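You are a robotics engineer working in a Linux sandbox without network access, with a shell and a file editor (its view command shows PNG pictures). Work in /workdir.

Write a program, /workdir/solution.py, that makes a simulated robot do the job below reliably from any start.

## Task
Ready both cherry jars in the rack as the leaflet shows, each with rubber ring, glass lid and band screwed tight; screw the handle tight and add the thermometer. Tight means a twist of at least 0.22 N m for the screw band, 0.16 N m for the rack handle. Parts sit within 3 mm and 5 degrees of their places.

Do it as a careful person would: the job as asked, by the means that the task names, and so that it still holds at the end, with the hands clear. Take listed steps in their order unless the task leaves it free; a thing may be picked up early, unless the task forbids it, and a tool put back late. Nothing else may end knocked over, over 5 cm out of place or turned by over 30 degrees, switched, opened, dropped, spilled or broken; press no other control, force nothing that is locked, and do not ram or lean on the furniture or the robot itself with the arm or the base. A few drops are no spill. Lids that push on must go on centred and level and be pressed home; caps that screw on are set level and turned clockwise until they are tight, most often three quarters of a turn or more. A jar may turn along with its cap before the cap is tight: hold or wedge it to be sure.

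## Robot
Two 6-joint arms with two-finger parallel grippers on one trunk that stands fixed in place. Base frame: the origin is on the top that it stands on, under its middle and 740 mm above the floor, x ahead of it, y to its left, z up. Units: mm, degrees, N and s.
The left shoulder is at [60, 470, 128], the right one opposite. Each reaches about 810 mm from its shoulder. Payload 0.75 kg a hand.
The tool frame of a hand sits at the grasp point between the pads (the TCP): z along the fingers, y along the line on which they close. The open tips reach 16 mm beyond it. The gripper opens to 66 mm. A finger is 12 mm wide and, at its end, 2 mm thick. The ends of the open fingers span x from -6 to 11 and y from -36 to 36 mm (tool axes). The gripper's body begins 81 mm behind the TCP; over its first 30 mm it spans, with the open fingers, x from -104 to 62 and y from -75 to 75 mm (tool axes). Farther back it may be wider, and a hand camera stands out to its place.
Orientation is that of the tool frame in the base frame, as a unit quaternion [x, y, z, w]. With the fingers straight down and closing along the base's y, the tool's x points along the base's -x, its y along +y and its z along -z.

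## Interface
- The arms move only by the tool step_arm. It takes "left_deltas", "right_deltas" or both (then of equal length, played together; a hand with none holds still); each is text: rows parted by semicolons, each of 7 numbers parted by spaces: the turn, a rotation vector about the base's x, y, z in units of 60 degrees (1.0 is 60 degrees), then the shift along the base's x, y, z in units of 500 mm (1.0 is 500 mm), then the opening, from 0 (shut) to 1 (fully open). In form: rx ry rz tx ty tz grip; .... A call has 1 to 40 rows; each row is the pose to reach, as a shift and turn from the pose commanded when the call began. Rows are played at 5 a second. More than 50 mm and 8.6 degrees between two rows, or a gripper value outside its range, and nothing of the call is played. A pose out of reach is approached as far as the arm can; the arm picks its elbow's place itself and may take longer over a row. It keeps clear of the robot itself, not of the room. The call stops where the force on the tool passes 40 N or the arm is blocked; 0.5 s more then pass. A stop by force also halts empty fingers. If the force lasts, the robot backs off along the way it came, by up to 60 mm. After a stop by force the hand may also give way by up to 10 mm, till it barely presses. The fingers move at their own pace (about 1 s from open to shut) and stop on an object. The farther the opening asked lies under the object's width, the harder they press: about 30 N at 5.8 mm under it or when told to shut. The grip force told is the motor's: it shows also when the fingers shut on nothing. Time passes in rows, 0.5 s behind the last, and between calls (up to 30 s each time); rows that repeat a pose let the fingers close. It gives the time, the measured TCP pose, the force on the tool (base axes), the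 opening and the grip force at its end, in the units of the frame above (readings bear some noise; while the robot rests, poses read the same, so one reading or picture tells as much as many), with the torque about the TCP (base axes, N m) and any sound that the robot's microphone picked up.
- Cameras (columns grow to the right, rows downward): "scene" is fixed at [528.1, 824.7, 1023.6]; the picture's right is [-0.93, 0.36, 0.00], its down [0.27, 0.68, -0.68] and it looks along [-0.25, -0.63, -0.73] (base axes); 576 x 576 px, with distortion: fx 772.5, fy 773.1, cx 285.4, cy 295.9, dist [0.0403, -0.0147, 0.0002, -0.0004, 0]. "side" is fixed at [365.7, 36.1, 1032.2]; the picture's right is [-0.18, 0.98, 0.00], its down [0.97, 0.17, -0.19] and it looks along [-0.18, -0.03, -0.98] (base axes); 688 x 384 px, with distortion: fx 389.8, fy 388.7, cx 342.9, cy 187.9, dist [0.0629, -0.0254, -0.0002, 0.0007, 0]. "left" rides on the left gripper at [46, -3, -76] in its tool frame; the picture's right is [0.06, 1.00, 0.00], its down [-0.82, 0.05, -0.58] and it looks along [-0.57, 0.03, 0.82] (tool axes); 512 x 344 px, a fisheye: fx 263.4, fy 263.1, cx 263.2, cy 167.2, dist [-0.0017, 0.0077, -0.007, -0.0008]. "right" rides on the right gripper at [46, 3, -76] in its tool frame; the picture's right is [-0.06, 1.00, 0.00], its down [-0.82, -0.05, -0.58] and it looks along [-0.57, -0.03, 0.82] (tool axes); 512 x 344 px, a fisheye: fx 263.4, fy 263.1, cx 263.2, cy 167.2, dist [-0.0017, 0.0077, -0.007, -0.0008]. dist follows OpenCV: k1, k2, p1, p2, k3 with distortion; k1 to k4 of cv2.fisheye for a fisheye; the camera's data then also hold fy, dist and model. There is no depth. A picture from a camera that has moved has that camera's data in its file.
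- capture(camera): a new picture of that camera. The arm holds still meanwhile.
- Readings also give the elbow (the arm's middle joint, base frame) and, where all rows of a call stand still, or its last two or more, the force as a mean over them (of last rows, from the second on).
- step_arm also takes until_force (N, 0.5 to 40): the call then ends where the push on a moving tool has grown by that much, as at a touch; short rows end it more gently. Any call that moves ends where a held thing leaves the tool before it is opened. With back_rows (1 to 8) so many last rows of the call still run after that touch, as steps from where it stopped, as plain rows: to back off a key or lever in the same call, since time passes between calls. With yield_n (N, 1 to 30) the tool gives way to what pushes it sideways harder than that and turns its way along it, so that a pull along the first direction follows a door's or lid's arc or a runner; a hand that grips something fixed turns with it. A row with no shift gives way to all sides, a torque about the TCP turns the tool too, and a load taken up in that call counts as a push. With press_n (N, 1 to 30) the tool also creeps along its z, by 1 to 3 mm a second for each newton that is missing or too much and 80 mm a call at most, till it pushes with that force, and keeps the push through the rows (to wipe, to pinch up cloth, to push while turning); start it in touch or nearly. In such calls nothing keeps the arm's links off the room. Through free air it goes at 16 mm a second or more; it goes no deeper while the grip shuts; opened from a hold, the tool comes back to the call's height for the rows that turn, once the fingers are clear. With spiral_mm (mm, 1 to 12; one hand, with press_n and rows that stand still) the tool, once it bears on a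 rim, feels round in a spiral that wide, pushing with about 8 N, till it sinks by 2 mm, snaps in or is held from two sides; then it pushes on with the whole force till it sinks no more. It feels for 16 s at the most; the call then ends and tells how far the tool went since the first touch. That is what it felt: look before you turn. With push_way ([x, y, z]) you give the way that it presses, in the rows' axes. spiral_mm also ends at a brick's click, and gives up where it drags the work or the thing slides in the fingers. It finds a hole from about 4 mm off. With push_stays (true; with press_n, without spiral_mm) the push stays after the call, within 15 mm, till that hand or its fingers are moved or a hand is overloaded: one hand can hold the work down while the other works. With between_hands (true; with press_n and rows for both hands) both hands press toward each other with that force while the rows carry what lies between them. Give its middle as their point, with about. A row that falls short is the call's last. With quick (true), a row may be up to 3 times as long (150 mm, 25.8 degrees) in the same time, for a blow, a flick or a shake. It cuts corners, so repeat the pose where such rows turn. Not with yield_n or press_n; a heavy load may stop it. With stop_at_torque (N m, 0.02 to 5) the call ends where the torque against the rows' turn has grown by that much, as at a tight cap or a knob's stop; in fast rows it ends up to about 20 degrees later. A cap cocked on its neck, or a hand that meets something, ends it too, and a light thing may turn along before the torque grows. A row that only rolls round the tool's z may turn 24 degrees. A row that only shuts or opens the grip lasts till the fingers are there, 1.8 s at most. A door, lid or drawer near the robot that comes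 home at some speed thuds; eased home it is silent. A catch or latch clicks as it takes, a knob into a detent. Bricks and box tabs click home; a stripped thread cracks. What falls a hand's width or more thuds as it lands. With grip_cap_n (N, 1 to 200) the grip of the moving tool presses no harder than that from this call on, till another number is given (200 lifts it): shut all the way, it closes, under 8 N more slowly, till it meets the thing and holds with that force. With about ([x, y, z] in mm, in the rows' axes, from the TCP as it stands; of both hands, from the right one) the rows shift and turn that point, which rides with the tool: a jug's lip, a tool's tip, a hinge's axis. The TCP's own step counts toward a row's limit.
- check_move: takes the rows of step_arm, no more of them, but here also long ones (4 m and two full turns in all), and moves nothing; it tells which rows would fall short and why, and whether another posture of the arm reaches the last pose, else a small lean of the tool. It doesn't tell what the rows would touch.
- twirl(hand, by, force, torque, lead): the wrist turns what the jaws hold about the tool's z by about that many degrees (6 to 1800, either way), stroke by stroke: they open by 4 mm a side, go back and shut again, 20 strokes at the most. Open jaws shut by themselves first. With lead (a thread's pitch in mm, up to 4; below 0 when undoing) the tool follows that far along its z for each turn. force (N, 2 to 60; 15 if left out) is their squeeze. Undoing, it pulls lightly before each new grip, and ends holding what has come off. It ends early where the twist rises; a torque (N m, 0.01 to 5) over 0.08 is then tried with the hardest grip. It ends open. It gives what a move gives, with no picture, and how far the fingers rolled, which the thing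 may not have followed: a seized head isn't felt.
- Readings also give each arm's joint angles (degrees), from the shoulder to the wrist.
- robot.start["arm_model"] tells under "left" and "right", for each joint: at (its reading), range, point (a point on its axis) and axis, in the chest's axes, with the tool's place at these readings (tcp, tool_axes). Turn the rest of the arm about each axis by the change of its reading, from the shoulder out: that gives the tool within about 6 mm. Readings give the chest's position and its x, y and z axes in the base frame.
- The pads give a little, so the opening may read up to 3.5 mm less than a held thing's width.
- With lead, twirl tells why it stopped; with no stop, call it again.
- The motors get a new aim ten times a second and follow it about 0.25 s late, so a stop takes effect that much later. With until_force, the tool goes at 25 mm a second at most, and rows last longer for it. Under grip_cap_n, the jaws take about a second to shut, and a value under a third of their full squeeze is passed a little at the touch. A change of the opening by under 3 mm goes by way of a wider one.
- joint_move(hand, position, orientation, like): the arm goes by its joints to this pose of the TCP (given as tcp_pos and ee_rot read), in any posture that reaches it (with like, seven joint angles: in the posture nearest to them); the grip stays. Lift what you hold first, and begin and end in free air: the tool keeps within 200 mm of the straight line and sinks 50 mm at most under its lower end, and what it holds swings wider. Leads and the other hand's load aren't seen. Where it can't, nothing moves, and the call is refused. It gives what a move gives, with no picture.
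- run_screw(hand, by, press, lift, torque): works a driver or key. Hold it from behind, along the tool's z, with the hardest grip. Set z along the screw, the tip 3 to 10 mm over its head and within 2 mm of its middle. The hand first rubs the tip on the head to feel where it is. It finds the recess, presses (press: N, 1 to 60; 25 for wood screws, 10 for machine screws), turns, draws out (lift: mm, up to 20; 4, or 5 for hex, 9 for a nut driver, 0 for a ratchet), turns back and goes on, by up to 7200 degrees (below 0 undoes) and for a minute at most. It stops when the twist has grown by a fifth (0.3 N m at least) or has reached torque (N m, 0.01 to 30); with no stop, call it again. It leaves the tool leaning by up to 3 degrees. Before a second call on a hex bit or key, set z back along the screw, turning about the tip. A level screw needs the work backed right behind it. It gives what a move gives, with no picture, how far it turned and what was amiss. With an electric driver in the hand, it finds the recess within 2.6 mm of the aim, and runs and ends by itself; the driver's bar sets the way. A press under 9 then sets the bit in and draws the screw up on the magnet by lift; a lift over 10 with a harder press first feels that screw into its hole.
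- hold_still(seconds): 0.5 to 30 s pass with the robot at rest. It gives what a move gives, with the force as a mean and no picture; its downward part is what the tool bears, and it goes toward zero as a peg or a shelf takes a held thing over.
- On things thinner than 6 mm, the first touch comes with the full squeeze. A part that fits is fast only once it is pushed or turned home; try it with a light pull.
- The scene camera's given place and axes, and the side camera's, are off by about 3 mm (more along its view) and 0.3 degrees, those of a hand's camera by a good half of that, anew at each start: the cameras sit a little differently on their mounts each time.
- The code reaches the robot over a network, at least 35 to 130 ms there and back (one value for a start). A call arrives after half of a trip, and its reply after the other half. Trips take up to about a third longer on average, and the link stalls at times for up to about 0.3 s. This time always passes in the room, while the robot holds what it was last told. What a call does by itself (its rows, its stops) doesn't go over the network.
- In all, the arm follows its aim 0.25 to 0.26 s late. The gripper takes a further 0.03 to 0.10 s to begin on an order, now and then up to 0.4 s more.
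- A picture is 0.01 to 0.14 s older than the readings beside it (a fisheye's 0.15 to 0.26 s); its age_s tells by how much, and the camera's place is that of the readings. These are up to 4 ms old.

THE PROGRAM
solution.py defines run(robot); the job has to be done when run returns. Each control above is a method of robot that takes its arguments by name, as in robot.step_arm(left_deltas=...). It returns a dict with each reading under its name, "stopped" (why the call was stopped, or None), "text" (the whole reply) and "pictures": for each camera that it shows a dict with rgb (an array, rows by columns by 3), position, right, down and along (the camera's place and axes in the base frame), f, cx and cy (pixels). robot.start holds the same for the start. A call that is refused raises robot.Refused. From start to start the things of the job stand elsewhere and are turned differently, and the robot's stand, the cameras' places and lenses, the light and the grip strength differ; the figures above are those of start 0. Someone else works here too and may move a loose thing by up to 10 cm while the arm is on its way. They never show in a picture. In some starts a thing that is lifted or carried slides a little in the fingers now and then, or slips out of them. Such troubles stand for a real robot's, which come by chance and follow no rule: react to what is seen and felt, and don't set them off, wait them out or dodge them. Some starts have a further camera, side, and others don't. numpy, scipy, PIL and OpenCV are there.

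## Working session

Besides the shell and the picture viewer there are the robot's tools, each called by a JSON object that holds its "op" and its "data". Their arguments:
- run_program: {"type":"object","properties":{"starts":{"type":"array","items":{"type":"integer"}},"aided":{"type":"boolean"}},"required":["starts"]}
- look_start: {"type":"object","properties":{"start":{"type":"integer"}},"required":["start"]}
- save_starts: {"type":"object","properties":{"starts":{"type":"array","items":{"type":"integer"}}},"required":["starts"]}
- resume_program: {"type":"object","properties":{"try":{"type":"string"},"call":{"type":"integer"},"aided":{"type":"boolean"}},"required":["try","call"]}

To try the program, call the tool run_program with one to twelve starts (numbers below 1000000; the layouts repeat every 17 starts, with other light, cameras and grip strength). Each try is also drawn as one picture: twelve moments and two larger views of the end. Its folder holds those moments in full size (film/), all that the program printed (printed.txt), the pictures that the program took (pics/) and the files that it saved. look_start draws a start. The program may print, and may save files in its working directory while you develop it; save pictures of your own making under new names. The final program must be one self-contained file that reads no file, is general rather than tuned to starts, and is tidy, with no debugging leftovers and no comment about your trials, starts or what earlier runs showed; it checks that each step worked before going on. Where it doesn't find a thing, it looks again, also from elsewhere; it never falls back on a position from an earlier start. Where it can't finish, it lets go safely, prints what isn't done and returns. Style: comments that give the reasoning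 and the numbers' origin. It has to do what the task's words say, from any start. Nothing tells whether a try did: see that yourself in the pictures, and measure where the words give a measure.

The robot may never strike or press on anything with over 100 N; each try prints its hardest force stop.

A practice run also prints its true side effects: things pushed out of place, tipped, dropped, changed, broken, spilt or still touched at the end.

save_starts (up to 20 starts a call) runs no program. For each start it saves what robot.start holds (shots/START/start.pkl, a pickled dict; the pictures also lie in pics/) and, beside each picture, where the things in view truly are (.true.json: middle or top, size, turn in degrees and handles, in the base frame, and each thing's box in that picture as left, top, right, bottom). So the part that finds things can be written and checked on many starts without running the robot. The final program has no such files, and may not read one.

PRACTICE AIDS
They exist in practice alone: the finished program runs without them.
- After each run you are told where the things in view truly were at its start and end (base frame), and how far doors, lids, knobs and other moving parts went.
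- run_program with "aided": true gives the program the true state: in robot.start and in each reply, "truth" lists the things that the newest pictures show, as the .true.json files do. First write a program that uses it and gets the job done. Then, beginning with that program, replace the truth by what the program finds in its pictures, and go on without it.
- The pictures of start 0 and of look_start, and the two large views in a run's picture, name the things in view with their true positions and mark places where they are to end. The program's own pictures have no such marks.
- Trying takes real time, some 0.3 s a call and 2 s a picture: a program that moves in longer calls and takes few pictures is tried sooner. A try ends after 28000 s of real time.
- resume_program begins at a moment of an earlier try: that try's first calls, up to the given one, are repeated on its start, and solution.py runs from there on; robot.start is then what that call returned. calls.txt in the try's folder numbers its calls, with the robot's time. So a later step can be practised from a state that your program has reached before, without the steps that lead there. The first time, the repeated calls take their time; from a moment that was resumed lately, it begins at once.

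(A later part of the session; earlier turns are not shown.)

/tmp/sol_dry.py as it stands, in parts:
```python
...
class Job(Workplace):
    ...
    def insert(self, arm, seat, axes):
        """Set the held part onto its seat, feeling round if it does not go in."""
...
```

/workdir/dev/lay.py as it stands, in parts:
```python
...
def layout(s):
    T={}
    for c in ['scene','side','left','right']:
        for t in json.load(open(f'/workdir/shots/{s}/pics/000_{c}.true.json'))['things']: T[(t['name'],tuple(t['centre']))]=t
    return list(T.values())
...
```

View /workdir/start0/pics/000_scene.png

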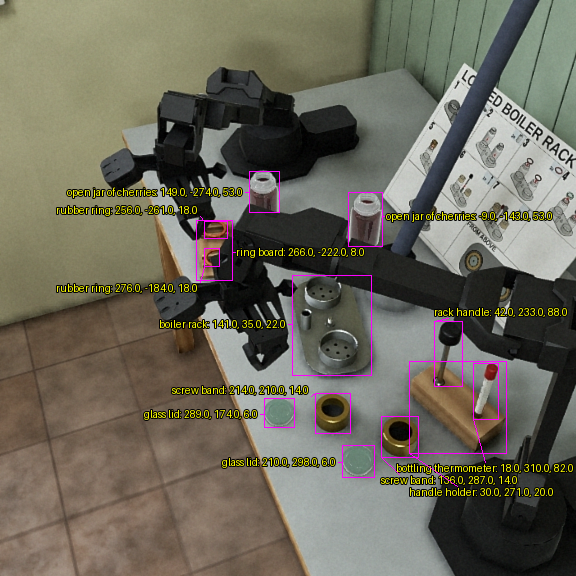

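```bash
cd /workdir && ls runs runs/009_start2 && cat dev/lay.py && python3 -c "
import sys; sys.path.insert(0,'dev')
from lay import layout
for n in range(17):
    T=layout(n); print(n,' | '.join('%s %d,%d y%d'%(t['name'].split()[-1][:5] if t['name']!='open jar of cherries' else 'jar',t['centre'][0],t['centre'][1],t['yaw']) if t['name'] in ('boiler rack','leaflet') else '%s %d,%d'%(t['name'].split()[-1][:5],t['centre'][0],t['centre'][1]) for t in T))
"
```

```text
runs:
002_start12
003_start0
004_start2
004_start3
004_start9
005_start2
005_start9
006_start2
007_start2
008_start3
009_start2
010_start2
011_start2
012_start0
012_start14
012_start16
012_start6
013_start14
013_start16
013_start6
014_start14

runs/009_start2:
cal.pkl
calls.txt
dev.txt
film
film.png
log.pkl
pics
printed.txt
solution.py
import json,numpy as np
def layout(s):
    T={}
    for c in ['scene','side','left','right']:
        for t in json.load(open(f'/workdir/shots/{s}/pics/000_{c}.true.json'))['things']: T[(t['name'],tuple(t['centre']))]=t
    return list(T.values())
if __name__=='__main__':
  for s in range(17):
    T=layout(s); r=[t for t in T if t['name']=='boiler rack'][0]; u=np.array([np.cos(np.radians(r['yaw'])),np.sin(np.radians(r['yaw']))])
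    if u[1]<0: u=-u
    cl,cr=r['centre'][:2]+66*u,r['centre'][:2]-66*u; SL,SR=np.array([60,470]),np.array([60,-470]); d=lambda p,S:np.linalg.norm(np.array(p[:2])-S)
    def lean(D,z):
        for a in range(0,50):
            if np.hypot(D-200*np.sin(np.radians(a)),z+200*np.cos(np.radians(a))-128)<596: return a
    o=lambda n:[(int(d(t['centre'],SL)),int(d(t['centre'],SR))) for t in T if t['name'].endswith(n)]
    print(s,'Lcup: L %d R %d (lean %s) | Rcup: L %d (lean %s) R %d | mid L %d R %d'%(d(cl,SL),d(cl,SR),lean(d(cl,SR),150),d(cr,SL),lean(d(cr,SL),150),d(cr,SR),d(r['centre'],SL),d(r['centre'],SR)),'jars',o('cherries'),'bands',o('band'),'hd',o('handle'))
0 rack 141,35 y78 | cherr -9,-143 | ring 256,-261 | lid 289,174 | cherr 149,-274 | ring 276,-184 | lid 210,298 | therm 18,310 | band 214,210 | band 136,287 | handl 42,233 | board 266,-222 | holde 30,271
1 rack 197,2 y59 | cherr 56,-174 | ring 266,-283 | lid 288,178 | cherr 175,-289 | ring 274,-203 | lid 330,262 | therm 3,188 | band 179,177 | band 136,285 | handl 20,110 | board 270,-243 | holde 12,149
2 rack 186,-18 y91 | cherr 92,-213 | ring 280,-291 | lid 324,61 | cherr 181,-301 | ring 306,-215 | lid 343,183 | therm 61,310 | band 158,179 | band 242,204 | handl 37,234 | board 293,-253 | holde 49,272
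3 rack 184,-26 y88 | cherr 61,-210 | ring 327,-300 | lid 260,167 | cherr 148,-209 | ring 314,-221 | lid 325,283 | therm 16,203 | band 184,165 | band 195,319 | handl 52,132 | board 321,-261 | holde 34,167
4 rack 213,-14 y76 | cherr 153,-211 | ring 321,-305 | lid 282,187 | cherr 35,-176 | ring 331,-226 | lid 282,274 | therm 36,211 | band 152,177 | band 153,269 | handl 8,136 | board 326,-265 | holde 22,173
5 rack 160,5 y-73 | cherr 176,193 | ring 60,273 | lid 19,-178 | cherr 246,305 | ring 16,207 | lid 7,-317 | therm 217,-295 | band 114,-185 | band 105,-271 | handl 235,-217 | holde 226,-256 | leafl 474,-104 y-91 | board 38,240
6 rack 135,9 y80 | cherr 115,-174 | ring 293,-219 | lid 308,43 | cherr 132,-336 | ring 282,-140 | lid 336,235 | therm 74,287 | band 178,188 | band 247,278 | handl 95,210 | board 287,-179 | holde 85,248
7 rack 152,-67 y84 | cherr 20,-201 | ring 266,-377 | lid 261,91 | cherr 128,-258 | ring 236,-303 | lid 245,198 | therm 27,258 | band 179,106 | band 140,201 | handl 52,183 | board 251,-340 | holde 39,220
8 rack 174,10 y83 | cherr 45,-177 | ring 315,-282 | lid 303,74 | cherr 177,-265 | ring 296,-204 | lid 327,205 | therm 39,267 | band 161,190 | band 236,283 | handl 32,187 | board 306,-243 | holde 36,227
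9 rack 171,-10 y-82 | cherr 239,180 | ring 18,247 | lid 6,-123 | cherr 134,223 | ring 40,170 | lid 4,-225 | therm 293,-259 | band 192,-198 | band 180,-281 | handl 277,-181 | leafl 478,100 y-86 | holde 285,-220 | board 29,208
10 rack 157,-40 y-75 | cherr 239,136 | ring 16,221 | lid -48,-117 | cherr 183,234 | ring -5,144 | lid 5,-270 | therm 289,-305 | band 139,-212 | band 131,-298 | handl 255,-233 | holde 272,-269 | leafl 480,-2 y-82
11 rack 171,46 y89 | cherr 64,-140 | ring 240,-212 | lid 303,135 | cherr 129,-250 | ring 254,-134 | lid 229,235 | therm 43,208 | band 152,229 | band 41,314 | handl 0,141 | board 247,-173 | holde 22,175
12 rack 165,2 y-66 | cherr 203,184 | ring 6,335 | lid -14,-115 | cherr 217,296 | ring 23,257 | lid 19,-229 | therm 247,-266 | band 102,-178 | band 109,-302 | handl 206,-198 | leafl 463,88 y-98 | holde 226,-232 | board 14,296
13 rack 190,110 y71 | cherr 135,-62 | ring 286,-246 | lid 328,181 | cherr 176,-176 | ring 296,-167 | lid 296,322 | therm 39,268 | band 166,285 | band 194,377 | handl 50,189 | board 291,-207
14 rack 211,12 y60 | cherr 102,-197 | ring 271,-283 | lid 298,190 | cherr 27,-309 | ring 251,-205 | lid 309,285 | therm 13,220 | band 150,183 | band 140,268 | handl 38,144 | board 261,-244 | holde 26,182
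15 rack 179,-45 y61 | cherr -1,-230 | ring 285,-332 | lid 276,123 | cherr 130,-248 | ring 288,-252 | lid 245,210 | therm -7,261 | band 176,133 | band 108,236 | handl 19,186 | board 287,-292 | holde 6,223
16 rack 137,45 y95 | cherr 60,-127 | ring 224,-284 | lid 293,229 | cherr 49,-268 | ring 198,-209 | lid 207,337 | therm -12,260 | band 145,208 | band 83,322 | handl -3,180 | board 211,-246 | holde -7,220
```

```bash
cd /workdir && grep -v '   lower' runs/009_start2/dev.txt | cut -c1-260 | head -150
```

```text
5 left [143.98 123.33 238.14] (array([190.43,  -8.95,   1.56]), 12)
8 left [241.18  23.48 228.03] (array([192.96,  -8.07,   1.57]), 11)
11 left [207.85  46.22 220.04] (array([191.78,  -9.01,   1.57]), 14)
14 left [151.9  143.08 234.3 ] (array([190.16,  -6.23,   1.56]), 10)
17 left [151.36  33.73 220.04] (array([191.67, -11.76,   1.56]), 14)
20 left [130.7   -1.18 228.03] (array([194.25, -13.11,   1.56]), 14)
20 rack [185.52 -19.33] 90.56 [0.21 0.19 0.21 0.28 0.14 0.09]
40 right [ 154.38 -141.47  238.14] (array([204.39, -29.75,   1.56]), 12)
43 right [125.75 -26.76 228.03] (array([203.56, -22.76,   1.55]), 14)
46 right [146.21 -61.79 220.04] (array([202.38, -28.19,   1.56]), 14)
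49 right [ 146.11 -171.14  234.3 ] (array([201.33, -30.19,   1.57]), 8)
52 right [202.63 -74.61 220.04] (array([202.58, -26.1 ,   1.55]), 12)
55 right [236.08 -52.05 228.03] (array([199.52, -29.66,   1.54]), 11)
55 rack [190.77 -17.1 ] 91.18 [0.21 0.19 0.22 0.28 0.14 0.1  0.32 0.13 0.15 0.25 0.22 0.2 ]
73 right [158.06 -28.07 168.14] (array([190.24, -17.31,   1.59]), 13)
76 right [159.66 -64.47 148.43] (array([190.5 , -17.34,   1.59]), 12)
79 right [190.   -29.83 143.8 ] None
82 right [197.4  -73.38 148.43] (array([190.46, -17.37,   1.59]), 9)
85 right [216.62 -39.94 168.14] (array([190.73, -17.2 ,   1.59]), 12)
85 rack [189.84 -16.36] 91.06 [0.21 0.2  0.23 0.29 0.15 0.1  0.32 0.16 0.17 0.27 0.2  0.23 0.21 0.2  0.28 0.19]
92 left [216.15   5.96 168.14] (array([190.42, -16.46,   1.59]), 14)
95 left [197.6   39.78 148.43] (array([190.22, -16.33,   1.59]), 8)
98 left [189.33  -3.61 143.8 ] None
101 left [159.7   31.64 148.43] (array([190.12, -16.33,   1.59]), 12)
104 left [157.36  -4.73 168.14] (array([190.14, -16.33,   1.59]), 14)
104 rack [190.2  -16.98] 91.03 [0.21 0.25 0.18 0.28 0.18 0.12 0.33 0.18 0.17 0.28 0.19 0.22 0.22 0.21 0.31 0.2  0.32 0.19 0.12 0.16]
104 tube [np.int64(20), np.int64(0)]
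104 glass lid [343.79 179.61  -0.7 ] 0.5 ('off', array([ 0.8, -3.4, -0.4]), [0.0, 13.0], 'tilt', 0)
104 glass lid [327.5   60.78   0.32] 2.5 ('off', array([ 3.5, -0.2,  0.6]), [0.0, 13.0], 'tilt', 0)
104 screw band [243.14 201.53  -0.08] 2.5 ('off', array([ 1.1, -2.5,  0.1]), [0.0, 29.0], 'tilt', 0)
104 screw band [158.07 177.85   1.09] 2.5 ('off', array([ 0.1, -1.2,  1.2]), [0.0, 29.0], 'tilt', 0)
104 thermometer [ 63.61 308.61   5.58] 2.5 ('off', array([ 2.6, -1.4, -0.4]), [6.0, 158.0], 'tilt', 0)
104 thermometer [286.71  -2.05   6.39] 0.88 ('off', array([ 225.7, -312. ,    0.4]), [6.0, 158.0], 'tilt', 0)
104 rack handle [ 37.47 232.65   4.77] 1.81 ('off', array([ 0.5, -1.3, -1.7]), [6.0, 169.0], 'tilt', 0)
104 rack handle [123.07 -36.57   5.3 ] 0.67 ('off', array([  86.1, -270.6,   -1.2]), [6.0, 169.0], 'tilt', 0)
104 jar [  96.61 -212.89   -0.36] 2.5 ('off', array([ 4.6,  0.1, -0.4]), [0.0, 106.0], 'tilt', 0)
104 rubber ring [ 309.8  -214.11   19.38] 2.5 ('off', array([3.8, 0.9, 2.9]), [16.0, 20.0], 'tilt', 0)
104 rack handle [ 181.17 -197.24    1.82] 0.33 ('off', array([ 144.2, -431.2,   -4.7]), [6.0, 169.0], 'tilt', 0)
104 jar [ 186.68 -299.3    -1.23] 2.5 ('off', array([ 5.7,  1.7, -1.2]), [0.0, 106.0], 'tilt', 0)
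104 rubber ring [ 284.38 -289.51   18.83] 2.5 ('off', array([4.4, 1.5, 2.3]), [16.0, 20.0], 'tilt', 0)
104 ===== jar right [189.01  49.01   8.  ] 76.03 0.0
111 cup (7, array([0.42, 0.08, 0.  ]))
111 fetch jar [  96.61 -212.89   -0.36] gap 37 heading 82 lean 0
117 close [  95.81 -212.62    0.93] 0.0 ('off', array([ 15.8, -75.6,   0.9]), [0.0, 106.0], 'tilt', 0)
117 fetch jar [ 186.68 -299.3    -1.23] gap 61 heading 53 lean 0
123 close [ 183.92 -300.21    0.69] 1.0 ('off', array([2.9, 0.8, 0.7]), [0.0, 106.0], 'tilt', 0)
134 gripped 47.0 [-0.26 -0.56 -0.26]
141 in hand [ 5.07 -0.11 97.85] [ 1.83 -0.11 -0.88] top [ 0.14  0.08 -0.87] tilt 1.84 0.97 ('off', array([ 4.5, -0.4,  1.2]), [40.0, 147.0], 'tilt', 1)
166 inserted jar [0.86 0.21 0.85] ([185.0, 48.0, 61.0], [8.0, 114.0], 0, 139.0)
171 inspect jar [190.26  49.26   7.9 ] 1.0 ('off', array([ 5.1,  0.9, -0.1]), [8.0, 114.0], 'tilt', 0)
171 ===== jar right [191.39 -82.97   8.  ] 71.24 0.0
174 cup (7, array([-0.13, -0.4 ,  0.  ]))
174 fetch jar [  83.68 -132.71   -2.53] gap 47 heading 86 lean 0
180 close [  84.23 -135.99    0.72] 1.0 ('off', array([4.2, 1. , 0.7]), [0.0, 106.0], 'tilt', 0)
191 gripped 47.6 [ 0.23  0.7  -0.49]
197 in hand [ 5.01 -0.08 97.29] [ 1.29 -0.08 -1.22] top [ 0.17  0.11 -1.22] tilt 0.49 0.89 ('off', array([ 3.9, -0.6,  0.7]), [46.0, 153.0], 'tilt', 1)
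222 inserted jar [0.48 2.16 1.32] ([188.0, -82.0, 61.0], [8.0, 115.0], 0, 72.0)
227 inspect jar [191.8  -81.29   8.24] 1.0 ('off', array([4.6, 0.6, 0.2]), [8.0, 114.0], 'tilt', 0)
227 ===== rubber ring right [189.01  49.01 104.  ] 76.03 0.0
230 inspect jar [190.02  48.66   8.08] 1.0 ('off', array([4.9, 0.6, 0.1]), [8.0, 114.0], 'tilt', 0)
230 fetch rubber ring [ 307.56 -215.9    18.93] gap 40 heading 46 lean 0
238 close [ 308.53 -214.77   17.48] 0.55 ('off', array([2.5, 0.2, 1. ]), [16.0, 20.0], 'tilt', 0)
245 gripped 46.7 [ 0.08 -0.09  0.16]
251 in hand [ 2.64  0.04 13.49] [-1.44  0.04 -0.67] top [-1.32 -0.02 -0.67] tilt 2.29 0.51 ('off', array([ 5.1,  1.3, -0.1]), [136.0, 142.0], 'tilt', 1)
269 inserted rubber ring [0.12 0.7  2.5 ] ([186.0, 48.0, 108.0], [106.0, 111.0], 0, 138.0)
274 inspect rubber ring [191.3   49.87 104.51] 0.54 ('off', array([4.3, 0.9, 0. ]), [104.0, 108.0], 'tilt', 0)
274 ===== rubber ring right [191.39 -82.97 104.  ] 71.24 0.0
279 inspect jar [191.57 -81.96   8.43] 1.0 ('off', array([4.5, 0.1, 0.4]), [8.0, 114.0], 'tilt', 0)
279 fetch rubber ring [ 281.94 -290.84   18.67] gap 100 heading 39 lean 0
287 close [ 282.16 -290.18   17.72] 0.59 ('off', array([2.2, 0.8, 1.2]), [16.0, 20.0], 'tilt', 0)
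294 gripped 47.0 [-0.49 -0.08  0.11]
300 in hand [ 4.09  0.14 12.64] [ 0.58  0.14 -1.47] top [ 0.55  0.08 -1.47] tilt 1.11 0.56 ('off', array([4. , 0.9, 0.9]), [132.0, 137.0], 'tilt', 1)
316 inserted rubber ring [-1.15  1.01  3.53] ([187.0, -82.0, 108.0], [105.0, 112.0], 4, 133.0)
321 inspect rubber ring [192.4  -82.71 104.51] 0.53 ('off', array([4.4, 1.3, 0. ]), [104.0, 108.0], 'tilt', 0)
321 ===== glass lid left [191.39 -82.97 107.  ] -76.62 8.0
327 inspect rubber ring [192.21 -83.16 105.  ] 0.53 ('off', array([4.2, 0.8, 0.5]), [104.0, 108.0], 'tilt', 0)
327 fetch glass lid [327.5   60.78   0.32] gap 16 heading -57 lean 8
335 close [327.86  61.85   0.73] 1.0 ('off', array([3.9, 0.9, 1. ]), [0.0, 13.0], 'tilt', 0)
349 gripped 46.7 [-0.42 -0.29 -2.62]
355 in hand [ 5.28  0.14 15.51] [ 0.72  0.14 -0.8 ] top [ 0.85  0.07 -0.82] tilt 0.67 0.89 ('off', array([4.3, 0.5, 0.7]), [132.0, 145.0], 'tilt', 0)
375 inserted glass lid [-0.09 -0.76  1.23] ([188.0, -84.0, 114.0], [108.0, 121.0], 0, 95.0)
380 inspect glass lid [191.89 -82.97 108.62] 0.65 ('off', array([3.8, 1.2, 0.9]), [108.0, 121.0], 'tilt', 0)
380 ===== glass lid left [189.01  49.01 107.  ] -72.95 0.0
383 inspect rubber ring [190.31  48.73 105.35] 0.53 ('off', array([ 3.3, -0.3,  0.8]), [104.0, 108.0], 'tilt', 0)
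383 fetch glass lid [343.79 179.61  -0.7 ] gap 47 heading -46 lean 0
391 close [346.01 183.59   1.28] 1.0 ('off', array([3. , 0.6, 1.5]), [0.0, 13.0], 'tilt', 0)
399 gripped 46.7 [-0.37 -0.54  0.11]
405 in hand [ 3.42  0.1  18.41] [-0.21  0.1  -0.7 ] top [-0.17  0.13 -0.7 ] tilt 0.7 0.86 ('off', array([4. , 0.2, 1.2]), [133.0, 146.0], 'tilt', 1)
422 inserted glass lid [ 0.53 -1.98 -1.56] ([187.0, 47.0, 114.0], [108.0, 121.0], 0, 37.0)
427 inspect glass lid [189.83  45.07 101.76] 0.44 ('off', array([ 6.8, -2.7, -6. ]), [108.0, 121.0], 'tilt', 0)
427 ===== screw band left [191.39 -82.97 102.  ] -76.62 8.0
430 inspect glass lid [191.65 -82.15 109.58] 0.65 ('off', array([3.6, 2.1, 1.8]), [108.0, 121.0], 'tilt', 0)
430 fetch screw band [243.14 201.53  -0.08] gap 22 heading -26 lean 8
438 close [245.77 204.31   1.9 ] 0.85 ('off', array([3.8, 0.3, 2.1]), [0.0, 29.0], 'tilt', 0)
447 gripped 53.4 [0.18 0.48 0.26]
453 in hand [ 4.16  0.74 23.26] [ 0.84  0.74 -0.81] top [ 0.44 -0.11 -0.74] tilt 2.49 0.65 ('off', array([4.4, 1.9, 0.8]), [128.0, 158.0], 'tilt', 1)
481 inserted screw band [ 0.54  0.09 -0.61] ([188.0, -84.0, 115.0], [100.0, 129.0], 1, 108.0)
481 before screw r rack [186, -17, 22] y91.0 t0 | erries [187, -84, 61] y72.0 t1 | r ring [188, -84, 106] y133.0 t1 | ss lid [188, -84, 115] y95.0 t1 | erries [184, 48, 61] y141.0 t0 | r ring [184, 48, 106] y139.0 t0 | ss lid [183, 48, 114] y35.0 t0 | w band [
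482 TEXT the arm has no room for the strokes ['fingers rolled: 164.0', 'strokes: 5', 'stopped: the arm has no room for the strokes']
482 twirl 
right_finger_force: 0.0
right_joint angles: [6.2, -29.5, 0.0, 109.9, -2.2, 99.7, 8.1]
right_elbow: [-36.0, -479.8, 418.2]
chest position: [-0.1, -0.0, 128.0]
chest axes: [[1.0, 0.0, 0.0], [0.0, 1.0, 0.0], [0.0, 0.0, 1.0]]
fingers rolled: 164.0
strokes: 5
stopped: the arm has no room for the strokes [194.88 -88.59 108.78] r rack [186, -18, 22] y91.0 t0 | erries [187, -82, 61] y23.0 t0 | r ring [187, -82, 106] y85.0 t0 | ss lid [187, -82, 114] y46.0 t0 | erries [184, 48, 61] y141.0 t0 | r ring [184, 48, 106] y13
483 TEXT the grip shut on nothing ['fingers rolled: 140.0', 'strokes: 3', 'stopped: the grip shut on nothing']
483 twirl ening: 65.8
right_finger_force: 0.0
right_joint angles: [6.2, -29.5, 0.0, 109.9, -2.2, 99.7, 8.1]
right_elbow: [-36.0, -479.8, 418.2]
chest position: [-0.1, -0.0, 128.0]
chest axes: [[1.0, 0.0, 0.0], [0.0, 1.0, 0.0], [0.0, 0.0, 1.0]]
fingers rolled: 140.0
strokes: 3
stopped: the grip shut on nothing [202.05 -84.75 117.88] r rack [186, -18, 22] y91.0 t0 | erries [185, -89, 64] y-24.0 t8 | r ring [182, -95, 109] y37.0 t8 | ss lid [182, -96, 117] y-2.0 t8 | erries [184, 48, 61] y141.0 t0 | r ring [184, 48, 106] y139.0 t0 | s
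488 inspect screw band [197.71 -90.78 108.76] 0.33 ('off', array([ 8.8, -1.8, 10.2]), [98.0, 126.0], 'tilt', 0)
488 ===== screw band left [189.01  49.01 102.  ] -72.95 0.0
492 inspect glass lid [190.67  44.43  99.83] 0.44 ('off', array([ 7.7, -3.3, -7.9]), [108.0, 121.0], 'tilt', 0)
492 fetch screw band [158.07 177.85   1.09] gap 25 heading -31 lean 0
500 close [160.74 179.26   2.06] 0.74 ('off', array([2.7, 0.3, 2.2]), [0.0, 29.0], 'tilt', 0)
510 gripped 53.1 [-0.24  0.37 -0.01]
516 in hand [ 1.61  0.26 23.19] [ 1.35  0.26 -0.8 ] top [ 0.83  0.11 -0.79] tilt 1.4 0.62 ('off', array([3.9, 1.7, 1.8]), [134.0, 163.0], 'tilt', 1)
547 inserted screw band [ 0.07 -2.2   7.17] ([187.0, 41.0, 124.0], [94.0, 154.0], 28, 48.0)
550 in hand [ 3.12 -0.09 22.25] [ 1.51 -0.34 -0.94] top [ 1.53 -0.25 -0.94] tilt 2.47 0.06 ('off', array([2.9, 3.8, 0.7]), [117.0, 177.0], 'tilt', 28)
567 inserted screw band [-0.35 -1.24  8.19] ([188.0, 40.0, 124.0], [92.0, 156.0], 33, 46.0)
570 in hand [ 5.24 -0.54 21.06] [ 2.13 -0.45 -1.19] top [ 2.12 -0.41 -1.19] tilt 0.74 0.02 ('off', array([1.4, 6.1, 1.8]), [112.0, 178.0], 'tilt', 34)
589 inserted screw band [ 0.59 -2.44  7.89] ([190.0, 36.0, 123.0], [87.0, 158.0], 41, 44.0)
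592 in hand [ 5.35 -0.3  19.84] [ 0.11  0.24 -1.22] top [ 0.05  0.26 -1.22] tilt 0.37 0.06 ('off', array([1.1, 6. , 2.4]), [108.0, 179.0], 'tilt', 42)
625 inserted screw band [-2.45  1.69 -7.  ] ([188.0, 33.0, 121.0], [82.0, 159.0], 51, 40.0)
625 before screw r rack [186, -17, 22] y91.0 t0 | erries [187, -85, 61] y-26.0 t0 | r ring [186, -85, 106] y36.0 t0 | ss lid [187, -84, 114] y-3.0 t0 | erries [184, 51, 61] y140.0 t1 | r ring [183, 51, 106] y140.0 t1 | ss lid [183, 52, 115] y38.0 t1 | w band [
626 TEXT the arm has no room for the strokes ['fingers rolled: 153.0', 'strokes: 5', 'stopped: the arm has no room for the strokes']
626 twirl 
right_finger_force: 0.0
right_joint angles: [6.2, -29.5, 0.0, 109.9, -2.2, 99.7, 8.1]
right_elbow: [-36.0, -479.8, 418.2]
chest position: [-0.1, -0.0, 128.0]
chest axes: [[1.0, 0.0, 0.0], [0.0, 1.0, 0.0], [0.0, 0.0, 1.0]]
fingers rolled: 153.0
strokes: 5
stopped: the arm has no room for the strokes [189.8   50.78  90.39] r rack [186, -17, 22] y91.0 t0 | erries [187, -85, 61] y-26.0 t0 | r ring [186, -85, 106] y36.0 t0 | ss lid [187, -85, 114] y-3.0 t0 | erries [186, 49, 61] y22.0 t1 | r ring [187, 50, 106] y21
627 TEXT None ['fingers rolled: 360.0', 'strokes: 4']
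627 twirl ue: [-0.02, -0.02, -0.01]
right_opening: 65.8
right_finger_force: 0.0
right_joint angles: [6.2, -29.5, 0.0, 109.9, -2.2, 99.7, 8.1]
right_elbow: [-36.0, -479.8, 418.2]
chest position: [-0.1, -0.0, 128.0]
```

View /workdir/runs/009_start2/film.png

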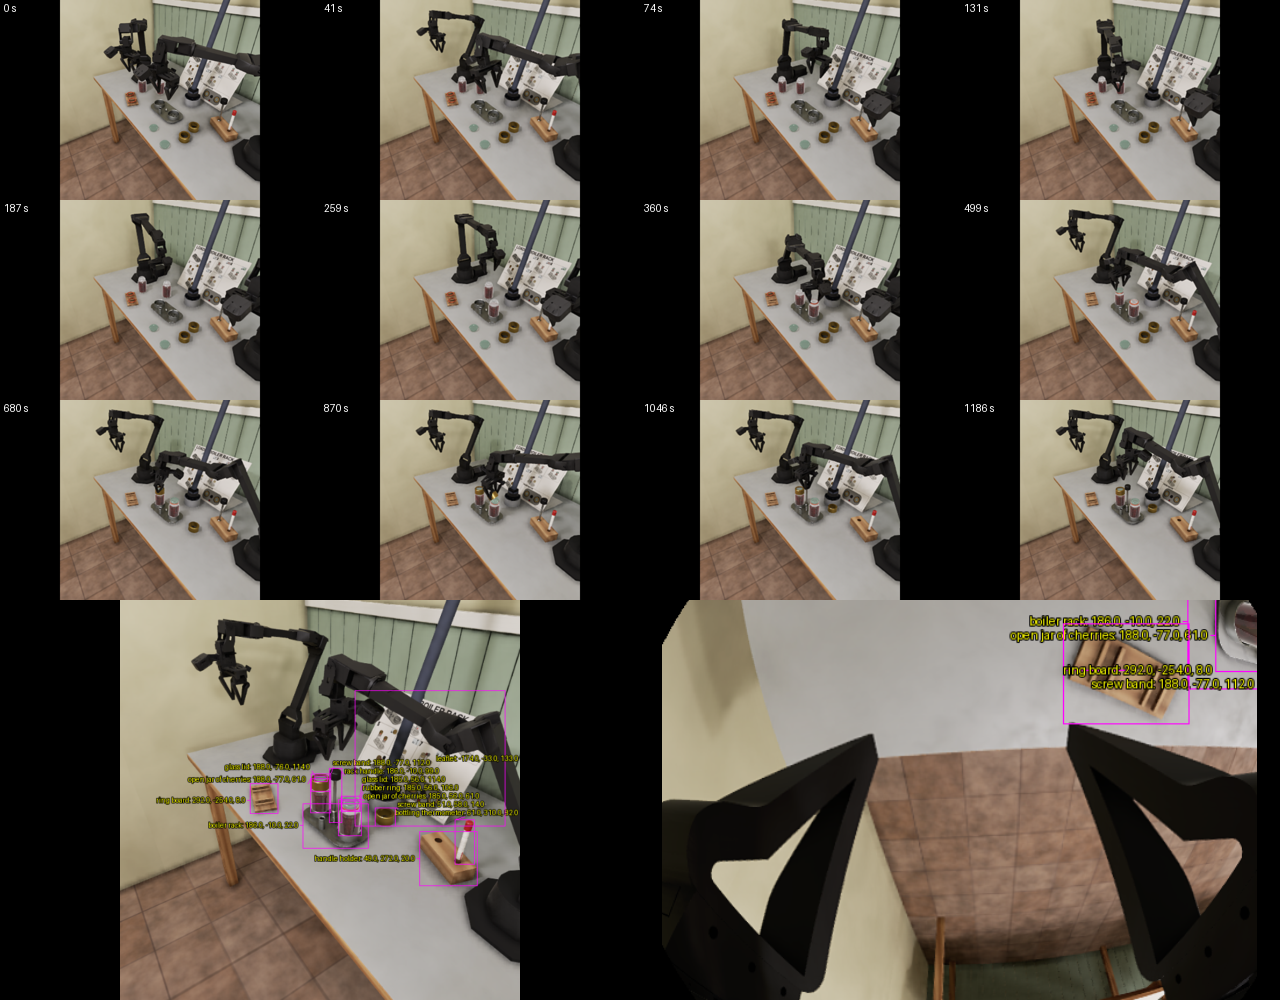

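```bash
cd /workdir && cat src/x4.py; cat runs/011_start2/dev.txt | cut -c1-220 | head -70
```

```text
STIFF = np.array([0.75, 4.6, 4.0, 0.17, 0.65, 0.18]) / DEG
def resumed(robot, run):
    old = pickle.load(open('/workdir/runs/%s/log.pkl' % run, 'rb'))[0][2]
    now = robot.start; robot.start = old
    job = STATE['job'] = Job(robot)
    E, job.rack = pickle.load(open('/workdir/runs/%s/cal.pkl' % run, 'rb'))
    for a in job.arms: a.errors = E[a.side]; a.read(now)
    for t in TRUTH:
        for k in KINDS:
            if t['name'] == NAMES.get(k.name, k.name):
                part = Part(k, [t['centre'][0] + 4, t['centre'][1] + 0.7, t['foot_top_z'][0]], support=2.0)
                (job.fitted if job.in_rack(part) else job.loose).append(part)
    return job
def cmd(arm, qs, **o):
    p0, a0 = arm.chain(qs[0])[:2]
    return arm.call([(turn_of(a @ a0.T), p - p0) for p, a in (arm.chain(q)[:2] for q in qs[1:])], **o)
def yaws(c):
    return ' '.join('%s z%d y%d t%d xy%d,%d' % (t['name'][-4:], t['centre'][2], t['yaw'], t['tilt'], *t['centre'][:2]) for t in TRUTH if apart(t['centre'], c) < 80 and t['name'][-4:] in ('ries', 'band', 'rack'))
def run(robot):
    robot = Logged(robot)
    try:
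        job = resumed(robot, '009_start2'); L, R = job.arms
        band = [p for p in job.fitted if p.kind is BAND][0]
        L.asked_opening = 66; L.grip(66); L.rise(40, 6)
        def grab(roll):
            axes = pointing(bearing(band.foot - R.shoulder) + roll)
            job.move(R, band.top + 28 * UP, axes)
            b = measure(band, [R.look()], shift=(4, 4, 3)); dbg('band', b.foot, b.support, off_truth(b))
            R.lower(np.array(BAND.pinch), b.at(17), 0.8)
            R.grip(0, grip_cap_n=200); dbg('grip', R.opening, R.where(BAND.pinch) - b.at(17), yaws(b.foot))
            return b
        for roll, presses in ((100, [0, 0, 10, 10, 20]), (100, [20, 20, 30, 30, 30])):
            b = grab(roll * DEG)
            q0 = R.q + R.lead; q = q0.copy(); J = R.miss(R.q, *R.chain(R.q)[:2])[1]
            for F in presses:
                off = J[:3].T @ (-F * UP) / 1000 / STIFF
                q1 = np.r_[(q0 + off)[:5], q[5]]
                cmd(R, np.linspace(q, q1, 5)); q = q1
                dbg('press', F, R.where(BAND.pinch) - b.at(17), R.force, R.torque, yaws(b.foot))
                for k in range(4):
                    q1 = q + np.r_[0, 0, 0, 0, 0, 10 * DEG]
                    cmd(R, list(np.linspace(q, q1, 4)) + [q1]); q = q1
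                    dbg('  roll %.1f lag %.2f' % (R.q[5] / DEG, (R.q[5] - q[5]) / DEG), R.where(BAND.pinch) - b.at(17), R.force, R.torque, R.opening, yaws(b.foot))
            q1 = np.r_[q0[:5], R.q[5]]; cmd(R, np.linspace(q, q1, 5))
            R.grip(66); R.rise(35, 6); dbg('off', yaws(b.foot))
    except Exception:
        traceback.print_exc()
    finally:
        dump()
9 band [192.72 -83.11 100.84] 0.9 ('off', array([4.7, 0.9, 1. ]), [100.0, 128.0], 'tilt', 0)
10    lower [ 0.7   0.62 27.11] owed 1.7 [-0.2 -2.6  0.4]
11    lower [-0.11  1.95 25.3 ] owed 0.2 [1.4 0.7 4. ]
12    lower [-0.43  0.57 21.43] owed 0.0 [0.7 1.6 2.4]
13    lower [-0.51  0.62 18.8 ] owed 0.0 [-0.1  0.8  1.8]
14    lower [-0.05  0.62 16.56] owed 0.0 [-0.2  0.1  1.8]
15    lower [-0.16 -0.41 14.87] owed 0.0 [0.7 1.  3.1]
16    lower [-0.1  -0.49 11.03] owed 0.0 [0.7 1.  2.4]
17    lower [ 0.26 -0.02  8.36] owed 0.0 [1.  1.3 2.6]
18    lower [0.29 0.69 5.79] owed 0.0 [-0.2  0.6  3.9]
19    lower [0.17 0.26 3.35] owed 0.0 [0.9 1.4 2.3]
20    lower [ 0.11 -0.3  -0.64] owed 0.0 [0.2 1.8 3.5]
21 grip 53.1 [ 0.42 -0.15 -0.93] rack z22 y91 t0 xy186,-17 ries z61 y72 t0 xy188,-84 band z114 y107 t0 xy188,-84
22 press 0 [ 0.41 -0.19 -0.96] [-0.5 -0.4  5. ] [ 0.13 -0.04 -0.02] rack z22 y91 t0 xy186,-17 ries z61 y72 t0 xy188,-84 band z114 y107 t0 xy188,-84
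23   roll -87.7 lag -0.58 [ 0.39 -0.25 -1.04] [0.7 0.9 7.5] [-0.05  0.09  0.01] 53.1 rack z22 y91 t0 xy186,-17 ries z61 y72 t0 xy188,-84 band z114 y98 t0 xy188,-84
24   roll -77.4 lag -0.28 [ 0.29 -0.31 -1.2 ] [0.2 1.7 8.7] [-0.13  0.17  0.03] 53.1 rack z22 y91 t0 xy186,-17 ries z61 y72 t0 xy188,-84 band z114 y88 t0 xy188,-84
25   roll -67.1 lag 0.03 [ 0.2  -0.39 -1.18] [1.5 2.7 9.9] [-0.19  0.1   0.04] 53.1 rack z22 y91 t0 xy186,-17 ries z61 y72 t0 xy188,-84 band z114 y78 t0 xy188,-84
26   roll -56.8 lag 0.33 [ 0.08 -0.56 -1.21] [ 0.8 -1.   6. ] [0.06 0.11 0.05] 53.1 rack z22 y91 t0 xy186,-17 ries z61 y71 t0 xy188,-84 band z114 y68 t0 xy188,-84
27 press 0 [ 0.07 -0.56 -1.21] [-0.3 -0.6  5.7] [0.06 0.07 0.06] rack z22 y91 t0 xy186,-17 ries z61 y71 t0 xy188,-84 band z114 y68 t0 xy188,-84
28   roll -46.9 lag 0.20 [-0.14 -1.07 -1.3 ] [ 0.3 -2.9  1.8] [ 0.18 -0.06  0.  ] 53.1 rack z22 y91 t0 xy186,-17 ries z61 y70 t0 xy188,-84 band z114 y58 t0 xy188,-84
29   roll -36.7 lag 0.37 [-0.46 -2.02 -1.45] [ 0.5 -3.5  2.9] [0.15 0.07 0.05] 52.8 rack z22 y91 t0 xy186,-17 ries z61 y68 t0 xy188,-85 band z114 y48 t0 xy188,-85
30   roll -26.6 lag 0.52 [-1.64 -2.51 -1.49] [-2.1 -5.3  1.7] [ 0.2  -0.08  0.07] 52.8 rack z22 y91 t0 xy186,-17 ries z61 y68 t0 xy187,-85 band z114 y39 t0 xy187,-85
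31   roll -16.6 lag 0.53 [-2.08 -2.76 -1.55] [-2.3 -5.4  1. ] [0.23 0.19 0.02] 52.8 rack z22 y91 t0 xy186,-17 ries z61 y68 t0 xy187,-85 band z114 y29 t1 xy187,-86
32 press 10 [-1.45 -2.48 -2.35] [ 1.1  1.3 14.4] [-0.15  0.07 -0.01] rack z22 y91 t0 xy186,-17 ries z61 y68 t0 xy187,-85 band z113 y29 t0 xy187,-85
33   roll -6.6 lag 0.48 [-1.98 -2.83 -3.82] [ 1.5  0.1 12. ] [0.01 0.01 0.07] 52.8 rack z22 y91 t0 xy186,-17 ries z61 y68 t0 xy187,-85 band z113 y21 t0 xy187,-85
34   roll 3.6 lag 0.71 [-2.34 -2.72 -4.04] [ 0.4 -1.6  9.4] [0.24 0.03 0.08] 52.8 rack z22 y91 t0 xy186,-18 ries z61 y68 t0 xy187,-85 band z113 y11 t0 xy187,-85
35   roll 13.4 lag 0.49 [-2.65 -2.66 -4.17] [-0.6 -1.5 10.3] [0.23 0.09 0.08] 52.8 rack z22 y91 t0 xy186,-18 ries z61 y68 t0 xy187,-85 band z113 y1 t0 xy187,-85
36   roll 23.2 lag 0.28 [-3.03 -2.37 -4.35] [-0.1 -1.5  9.7] [0.25 0.1  0.11] 52.8 rack z22 y91 t0 xy186,-18 ries z61 y68 t0 xy187,-85 band z113 y-9 t0 xy187,-85
37 press 10 [-2.92 -2.39 -4.43] [ 0.2 -2.2 10.9] [0.27 0.04 0.07] rack z22 y91 t0 xy186,-18 ries z61 y68 t0 xy187,-85 band z113 y-9 t0 xy187,-85
38   roll 33.2 lag 0.31 [-3.25 -2.12 -4.61] [ 0.  -2.1 10.5] [0.38 0.12 0.03] 52.8 rack z22 y91 t0 xy186,-18 ries z61 y68 t0 xy187,-85 band z113 y-19 t0 xy187,-85
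39   roll 42.9 lag 0.02 [-3.36 -1.87 -4.69] [-0.5 -2.3  9.6] [0.33 0.15 0.07] 52.8 rack z22 y91 t0 xy186,-18 ries z61 y68 t0 xy187,-85 band z113 y-28 t0 xy187,-85
40   roll 53.1 lag 0.21 [-3.74 -1.75 -5.01] [1.4 2.2 8.4] [0.29 0.03 0.08] 52.8 rack z22 y91 t0 xy186,-18 ries z61 y68 t0 xy187,-85 band z113 y-39 t0 xy187,-85
41   roll 62.9 lag -0.02 [-3.79 -1.36 -5.18] [0.2 2.8 8.7] [0.28 0.08 0.07] 52.8 rack z22 y91 t0 xy186,-18 ries z61 y68 t0 xy187,-85 band z113 y-48 t0 xy187,-85
42 press 20 [-3.75 -1.19 -5.55] [ 1.6  5.4 18.3] [0.07 0.1  0.05] rack z22 y91 t0 xy186,-18 ries z61 y68 t0 xy187,-85 band z112 y-49 t0 xy187,-85
43   roll 72.9 lag 0.01 [-4.59 -1.16 -8.6 ] [ 2.2  6.8 14.9] [0.25 0.05 0.05] 52.8 rack z22 y91 t0 xy186,-18 ries z61 y68 t0 xy187,-85 band z112 y-57 t0 xy187,-85
44   roll 82.9 lag 0.01 [ -4.82  -0.92 -10.35] [ 3.   7.5 12.6] [ 0.4  -0.05  0.09] 52.8 rack z22 y91 t0 xy186,-18 ries z61 y67 t0 xy187,-86 band z112 y-66 t0 xy186,-86
45   roll 92.7 lag -0.19 [ -4.8   -0.83 -10.68] [ 1.9  4.7 12.2] [ 0.45 -0.08  0.07] 52.8 rack z22 y91 t0 xy186,-18 ries z61 y67 t0 xy187,-86 band z112 y-76 t0 xy186,-86
46   roll 102.3 lag -0.58 [ -4.79  -0.85 -11.12] [ 2.   6.8 12. ] [ 0.29 -0.08  0.06] 52.8 rack z22 y91 t0 xy186,-19 ries z61 y67 t0 xy186,-86 band z112 y-86 t0 xy186,-87
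49 off rack z22 y91 t0 xy186,-20 ries z61 y67 t0 xy185,-86 band z112 y-86 t0 xy185,-86
55 band [190.39 -84.72  99.07] 0.91 ('off', array([5.4, 1.3, 1.2]), [98.0, 126.0], 'tilt', 0)
56    lower [ 3.    0.82 22.56] owed 0.0 [1.8 2.4 2.6]
57    lower [ 0.57  0.15 18.95] owed 0.0 [1.5 3.4 1.6]
58    lower [-1.62  0.23 16.19] owed 0.0 [1.  2.8 2.6]
59    lower [-1.34  0.48 14.58] owed 0.0 [0.  2.9 3.1]
60    lower [-0.2  -0.1  12.18] owed 0.0 [0.1 2.3 2.3]
61    lower [ 0.13  0.69 10.62] owed 0.0 [-0.5  1.6  3.2]
62    lower [ 0.02 -0.18  7.85] owed 0.0 [-0.3  1.3  3.3]
63    lower [0.06 0.18 3.95] owed 0.0 [0.3 0.4 2.8]
64    lower [0.12 0.78 1.62] owed 0.0 [0.9 1.3 3. ]
65    lower [ 0.1   0.13 -0.98] owed 0.0 [-0.1  0.5  2.2]
66 grip 52.5 [ 0.09 -0.   -1.36] rack z22 y91 t0 xy186,-20 ries z61 y67 t0 xy185,-86 band z112 y-86 t0 xy185,-86
67 press 20 [-0.22 -0.6  -4.24] [ 3.6  6.8 20.1] [-0.03 -0.03  0.04] rack z22 y91 t0 xy186,-20 ries z61 y67 t0 xy185,-86 band z112 y-87 t0 xy185,-86
68   roll -87.0 lag -0.42 [-0.13 -1.23 -5.13] [ 4.6  7.1 18.5] [ 0.05 -0.07  0.01] 52.5 rack z22 y91 t0 xy186,-20 ries z61 y66 t0 xy185,-86 band z112 y-97 t0 xy185,-87
69   roll -76.8 lag -0.23 [-0.09 -1.93 -5.47] [ 4.2  6.3 18.9] [ 0.15 -0.05  0.04] 52.5 rack z22 y91 t0 xy186,-20 ries z61 y65 t0 xy185,-87 band z112 y-107 t0 xy185,-87
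70   roll -66.7 lag -0.09 [-0.22 -2.22 -5.79] [ 4.6  4.5 19. ] [ 0.14 -0.1   0.03] 52.5 rack z22 y91 t0 xy186,-20 ries z61 y65 t0 xy185,-87 band z112 y-117 t0 xy185,-87
71   roll -56.5 lag 0.09 [-0.38 -2.41 -6.04] [ 3.8  3.6 16.6] [ 0.19 -0.15  0.07] 52.5 rack z22 y91 t0 xy186,-20 ries z61 y65 t0 xy185,-87 band z112 y-127 t0 xy185,-87
72 press 20 [-0.36 -2.41 -6.04] [ 3.7  4.  16.1] [ 0.23 -0.11  0.06] rack z22 y91 t0 xy186,-20 ries z61 y65 t0 xy185,-87 band z112 y-127 t0 xy185,-87
73   roll -46.1 lag 0.47 [-0.53 -2.66 -6.25] [ 5.9  7.5 18.3] [ 0.03 -0.06  0.01] 52.5 rack z22 y91 t0 xy186,-20 ries z61 y64 t0 xy185,-87 band z112 y-137 t0 xy185,-87
74   roll -35.8 lag 0.80 [-0.93 -2.72 -6.6 ] [ 2.8  0.5 15.2] [ 0.32 -0.09  0.03] 52.5 rack z22 y91 t0 xy186,-20 ries z61 y64 t0 xy185,-87 band z112 y-147 t0 xy185,-88
75   roll -26.1 lag 0.49 [-1.23 -2.87 -6.81] [ 3.8  2.3 15.8] [ 0.32 -0.22  0.04] 52.5 rack z22 y91 t0 xy186,-20 ries z61 y64 t0 xy185,-87 band z111 y-157 t1 xy185,-88
76   roll -16.1 lag 0.49 [-1.6  -3.09 -6.98] [ 3.   1.2 14.8] [ 0.24 -0.15  0.06] 52.5 rack z22 y90 t0 xy186,-20 ries z61 y64 t1 xy185,-87 band z111 y-167 t1 xy185,-88
77 press 30 [ -1.93  -6.32 -16.47] [ 7.1  6.9 16.2] [ 0.01 -0.09 -0.01] rack z22 y90 t0 xy186,-20 ries z61 y64 t1 xy185,-87 band z112 y-169 t1 xy184,-88
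78   roll -6.3 lag 0.30 [ -2.62  -6.85 -18.02] [ 2.9  2.  13.7] [ 0.32 -0.25  0.16] 51.9 rack z22 y90 t0 xy186,-20 ries z61 y63 t1 xy185,-88 band z112 y-178 t1 xy185,-89
79   roll 3.4 lag -0.02 [ -3.23  -7.11 -17.66] [ 2.7  0.6 13.9] [ 0.34 -0.15  0.21] 51.3 rack z22 y90 t0 xy186,-20 ries z62 y54 t2 xy185,-88 band z112 y172 t2 xy184,-89
80   roll 13.4 lag -0.03 [ -4.84  -6.57 -17.66] [ 3.1  0.6 13.5] [0.48 0.   0.22] 51.3 rack z22 y90 t0 xy186,-20 ries z62 y44 t2 xy185,-88 band z112 y162 t2 xy183,-89
81   roll 23.1 lag -0.32 [ -6.51  -5.52 -17.23] [ 1.2  0.6 14.1] [0.45 0.14 0.22] 51.3 rack z22 y90 t0 xy186,-20 ries z62 y35 t3 xy184,-88 band z112 y152 t3 xy182,-88
82 press 30 [ -6.55  -5.46 -17.33] [ 1.7  0.5 14. ] [0.45 0.12 0.14] rack z22 y90 t0 xy186,-20 ries z62 y34 t3 xy184,-88 band z112 y152 t3 xy182,-88
83   roll 33.2 lag -0.22 [ -7.79  -4.78 -17.06] [ 1.9  2.8 15.5] [0.47 0.2  0.23] 51.3 rack z22 y90 t0 xy186,-20 ries z62 y25 t3 xy184,-88 band z112 y142 t3 xy181,-88
84   roll 42.6 lag -0.81 [-10.17  -4.04 -16.85] [ 0.8  3.  15.1] [0.67 0.25 0.35] 51.3 rack z22 y90 t0 xy186,-20 ries z63 y16 t4 xy182,-87 band z113 y132 t4 xy179,-87
85   roll 52.8 lag -0.62 [-11.35  -3.01 -16.9 ] [ 0.3  5.4 14. ] [0.84 0.33 0.3 ] 51.3 rack z22 y90 t0 xy186,-21 ries z63 y7 t5 xy182,-88 band z113 y122 t5 xy178,-87
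```

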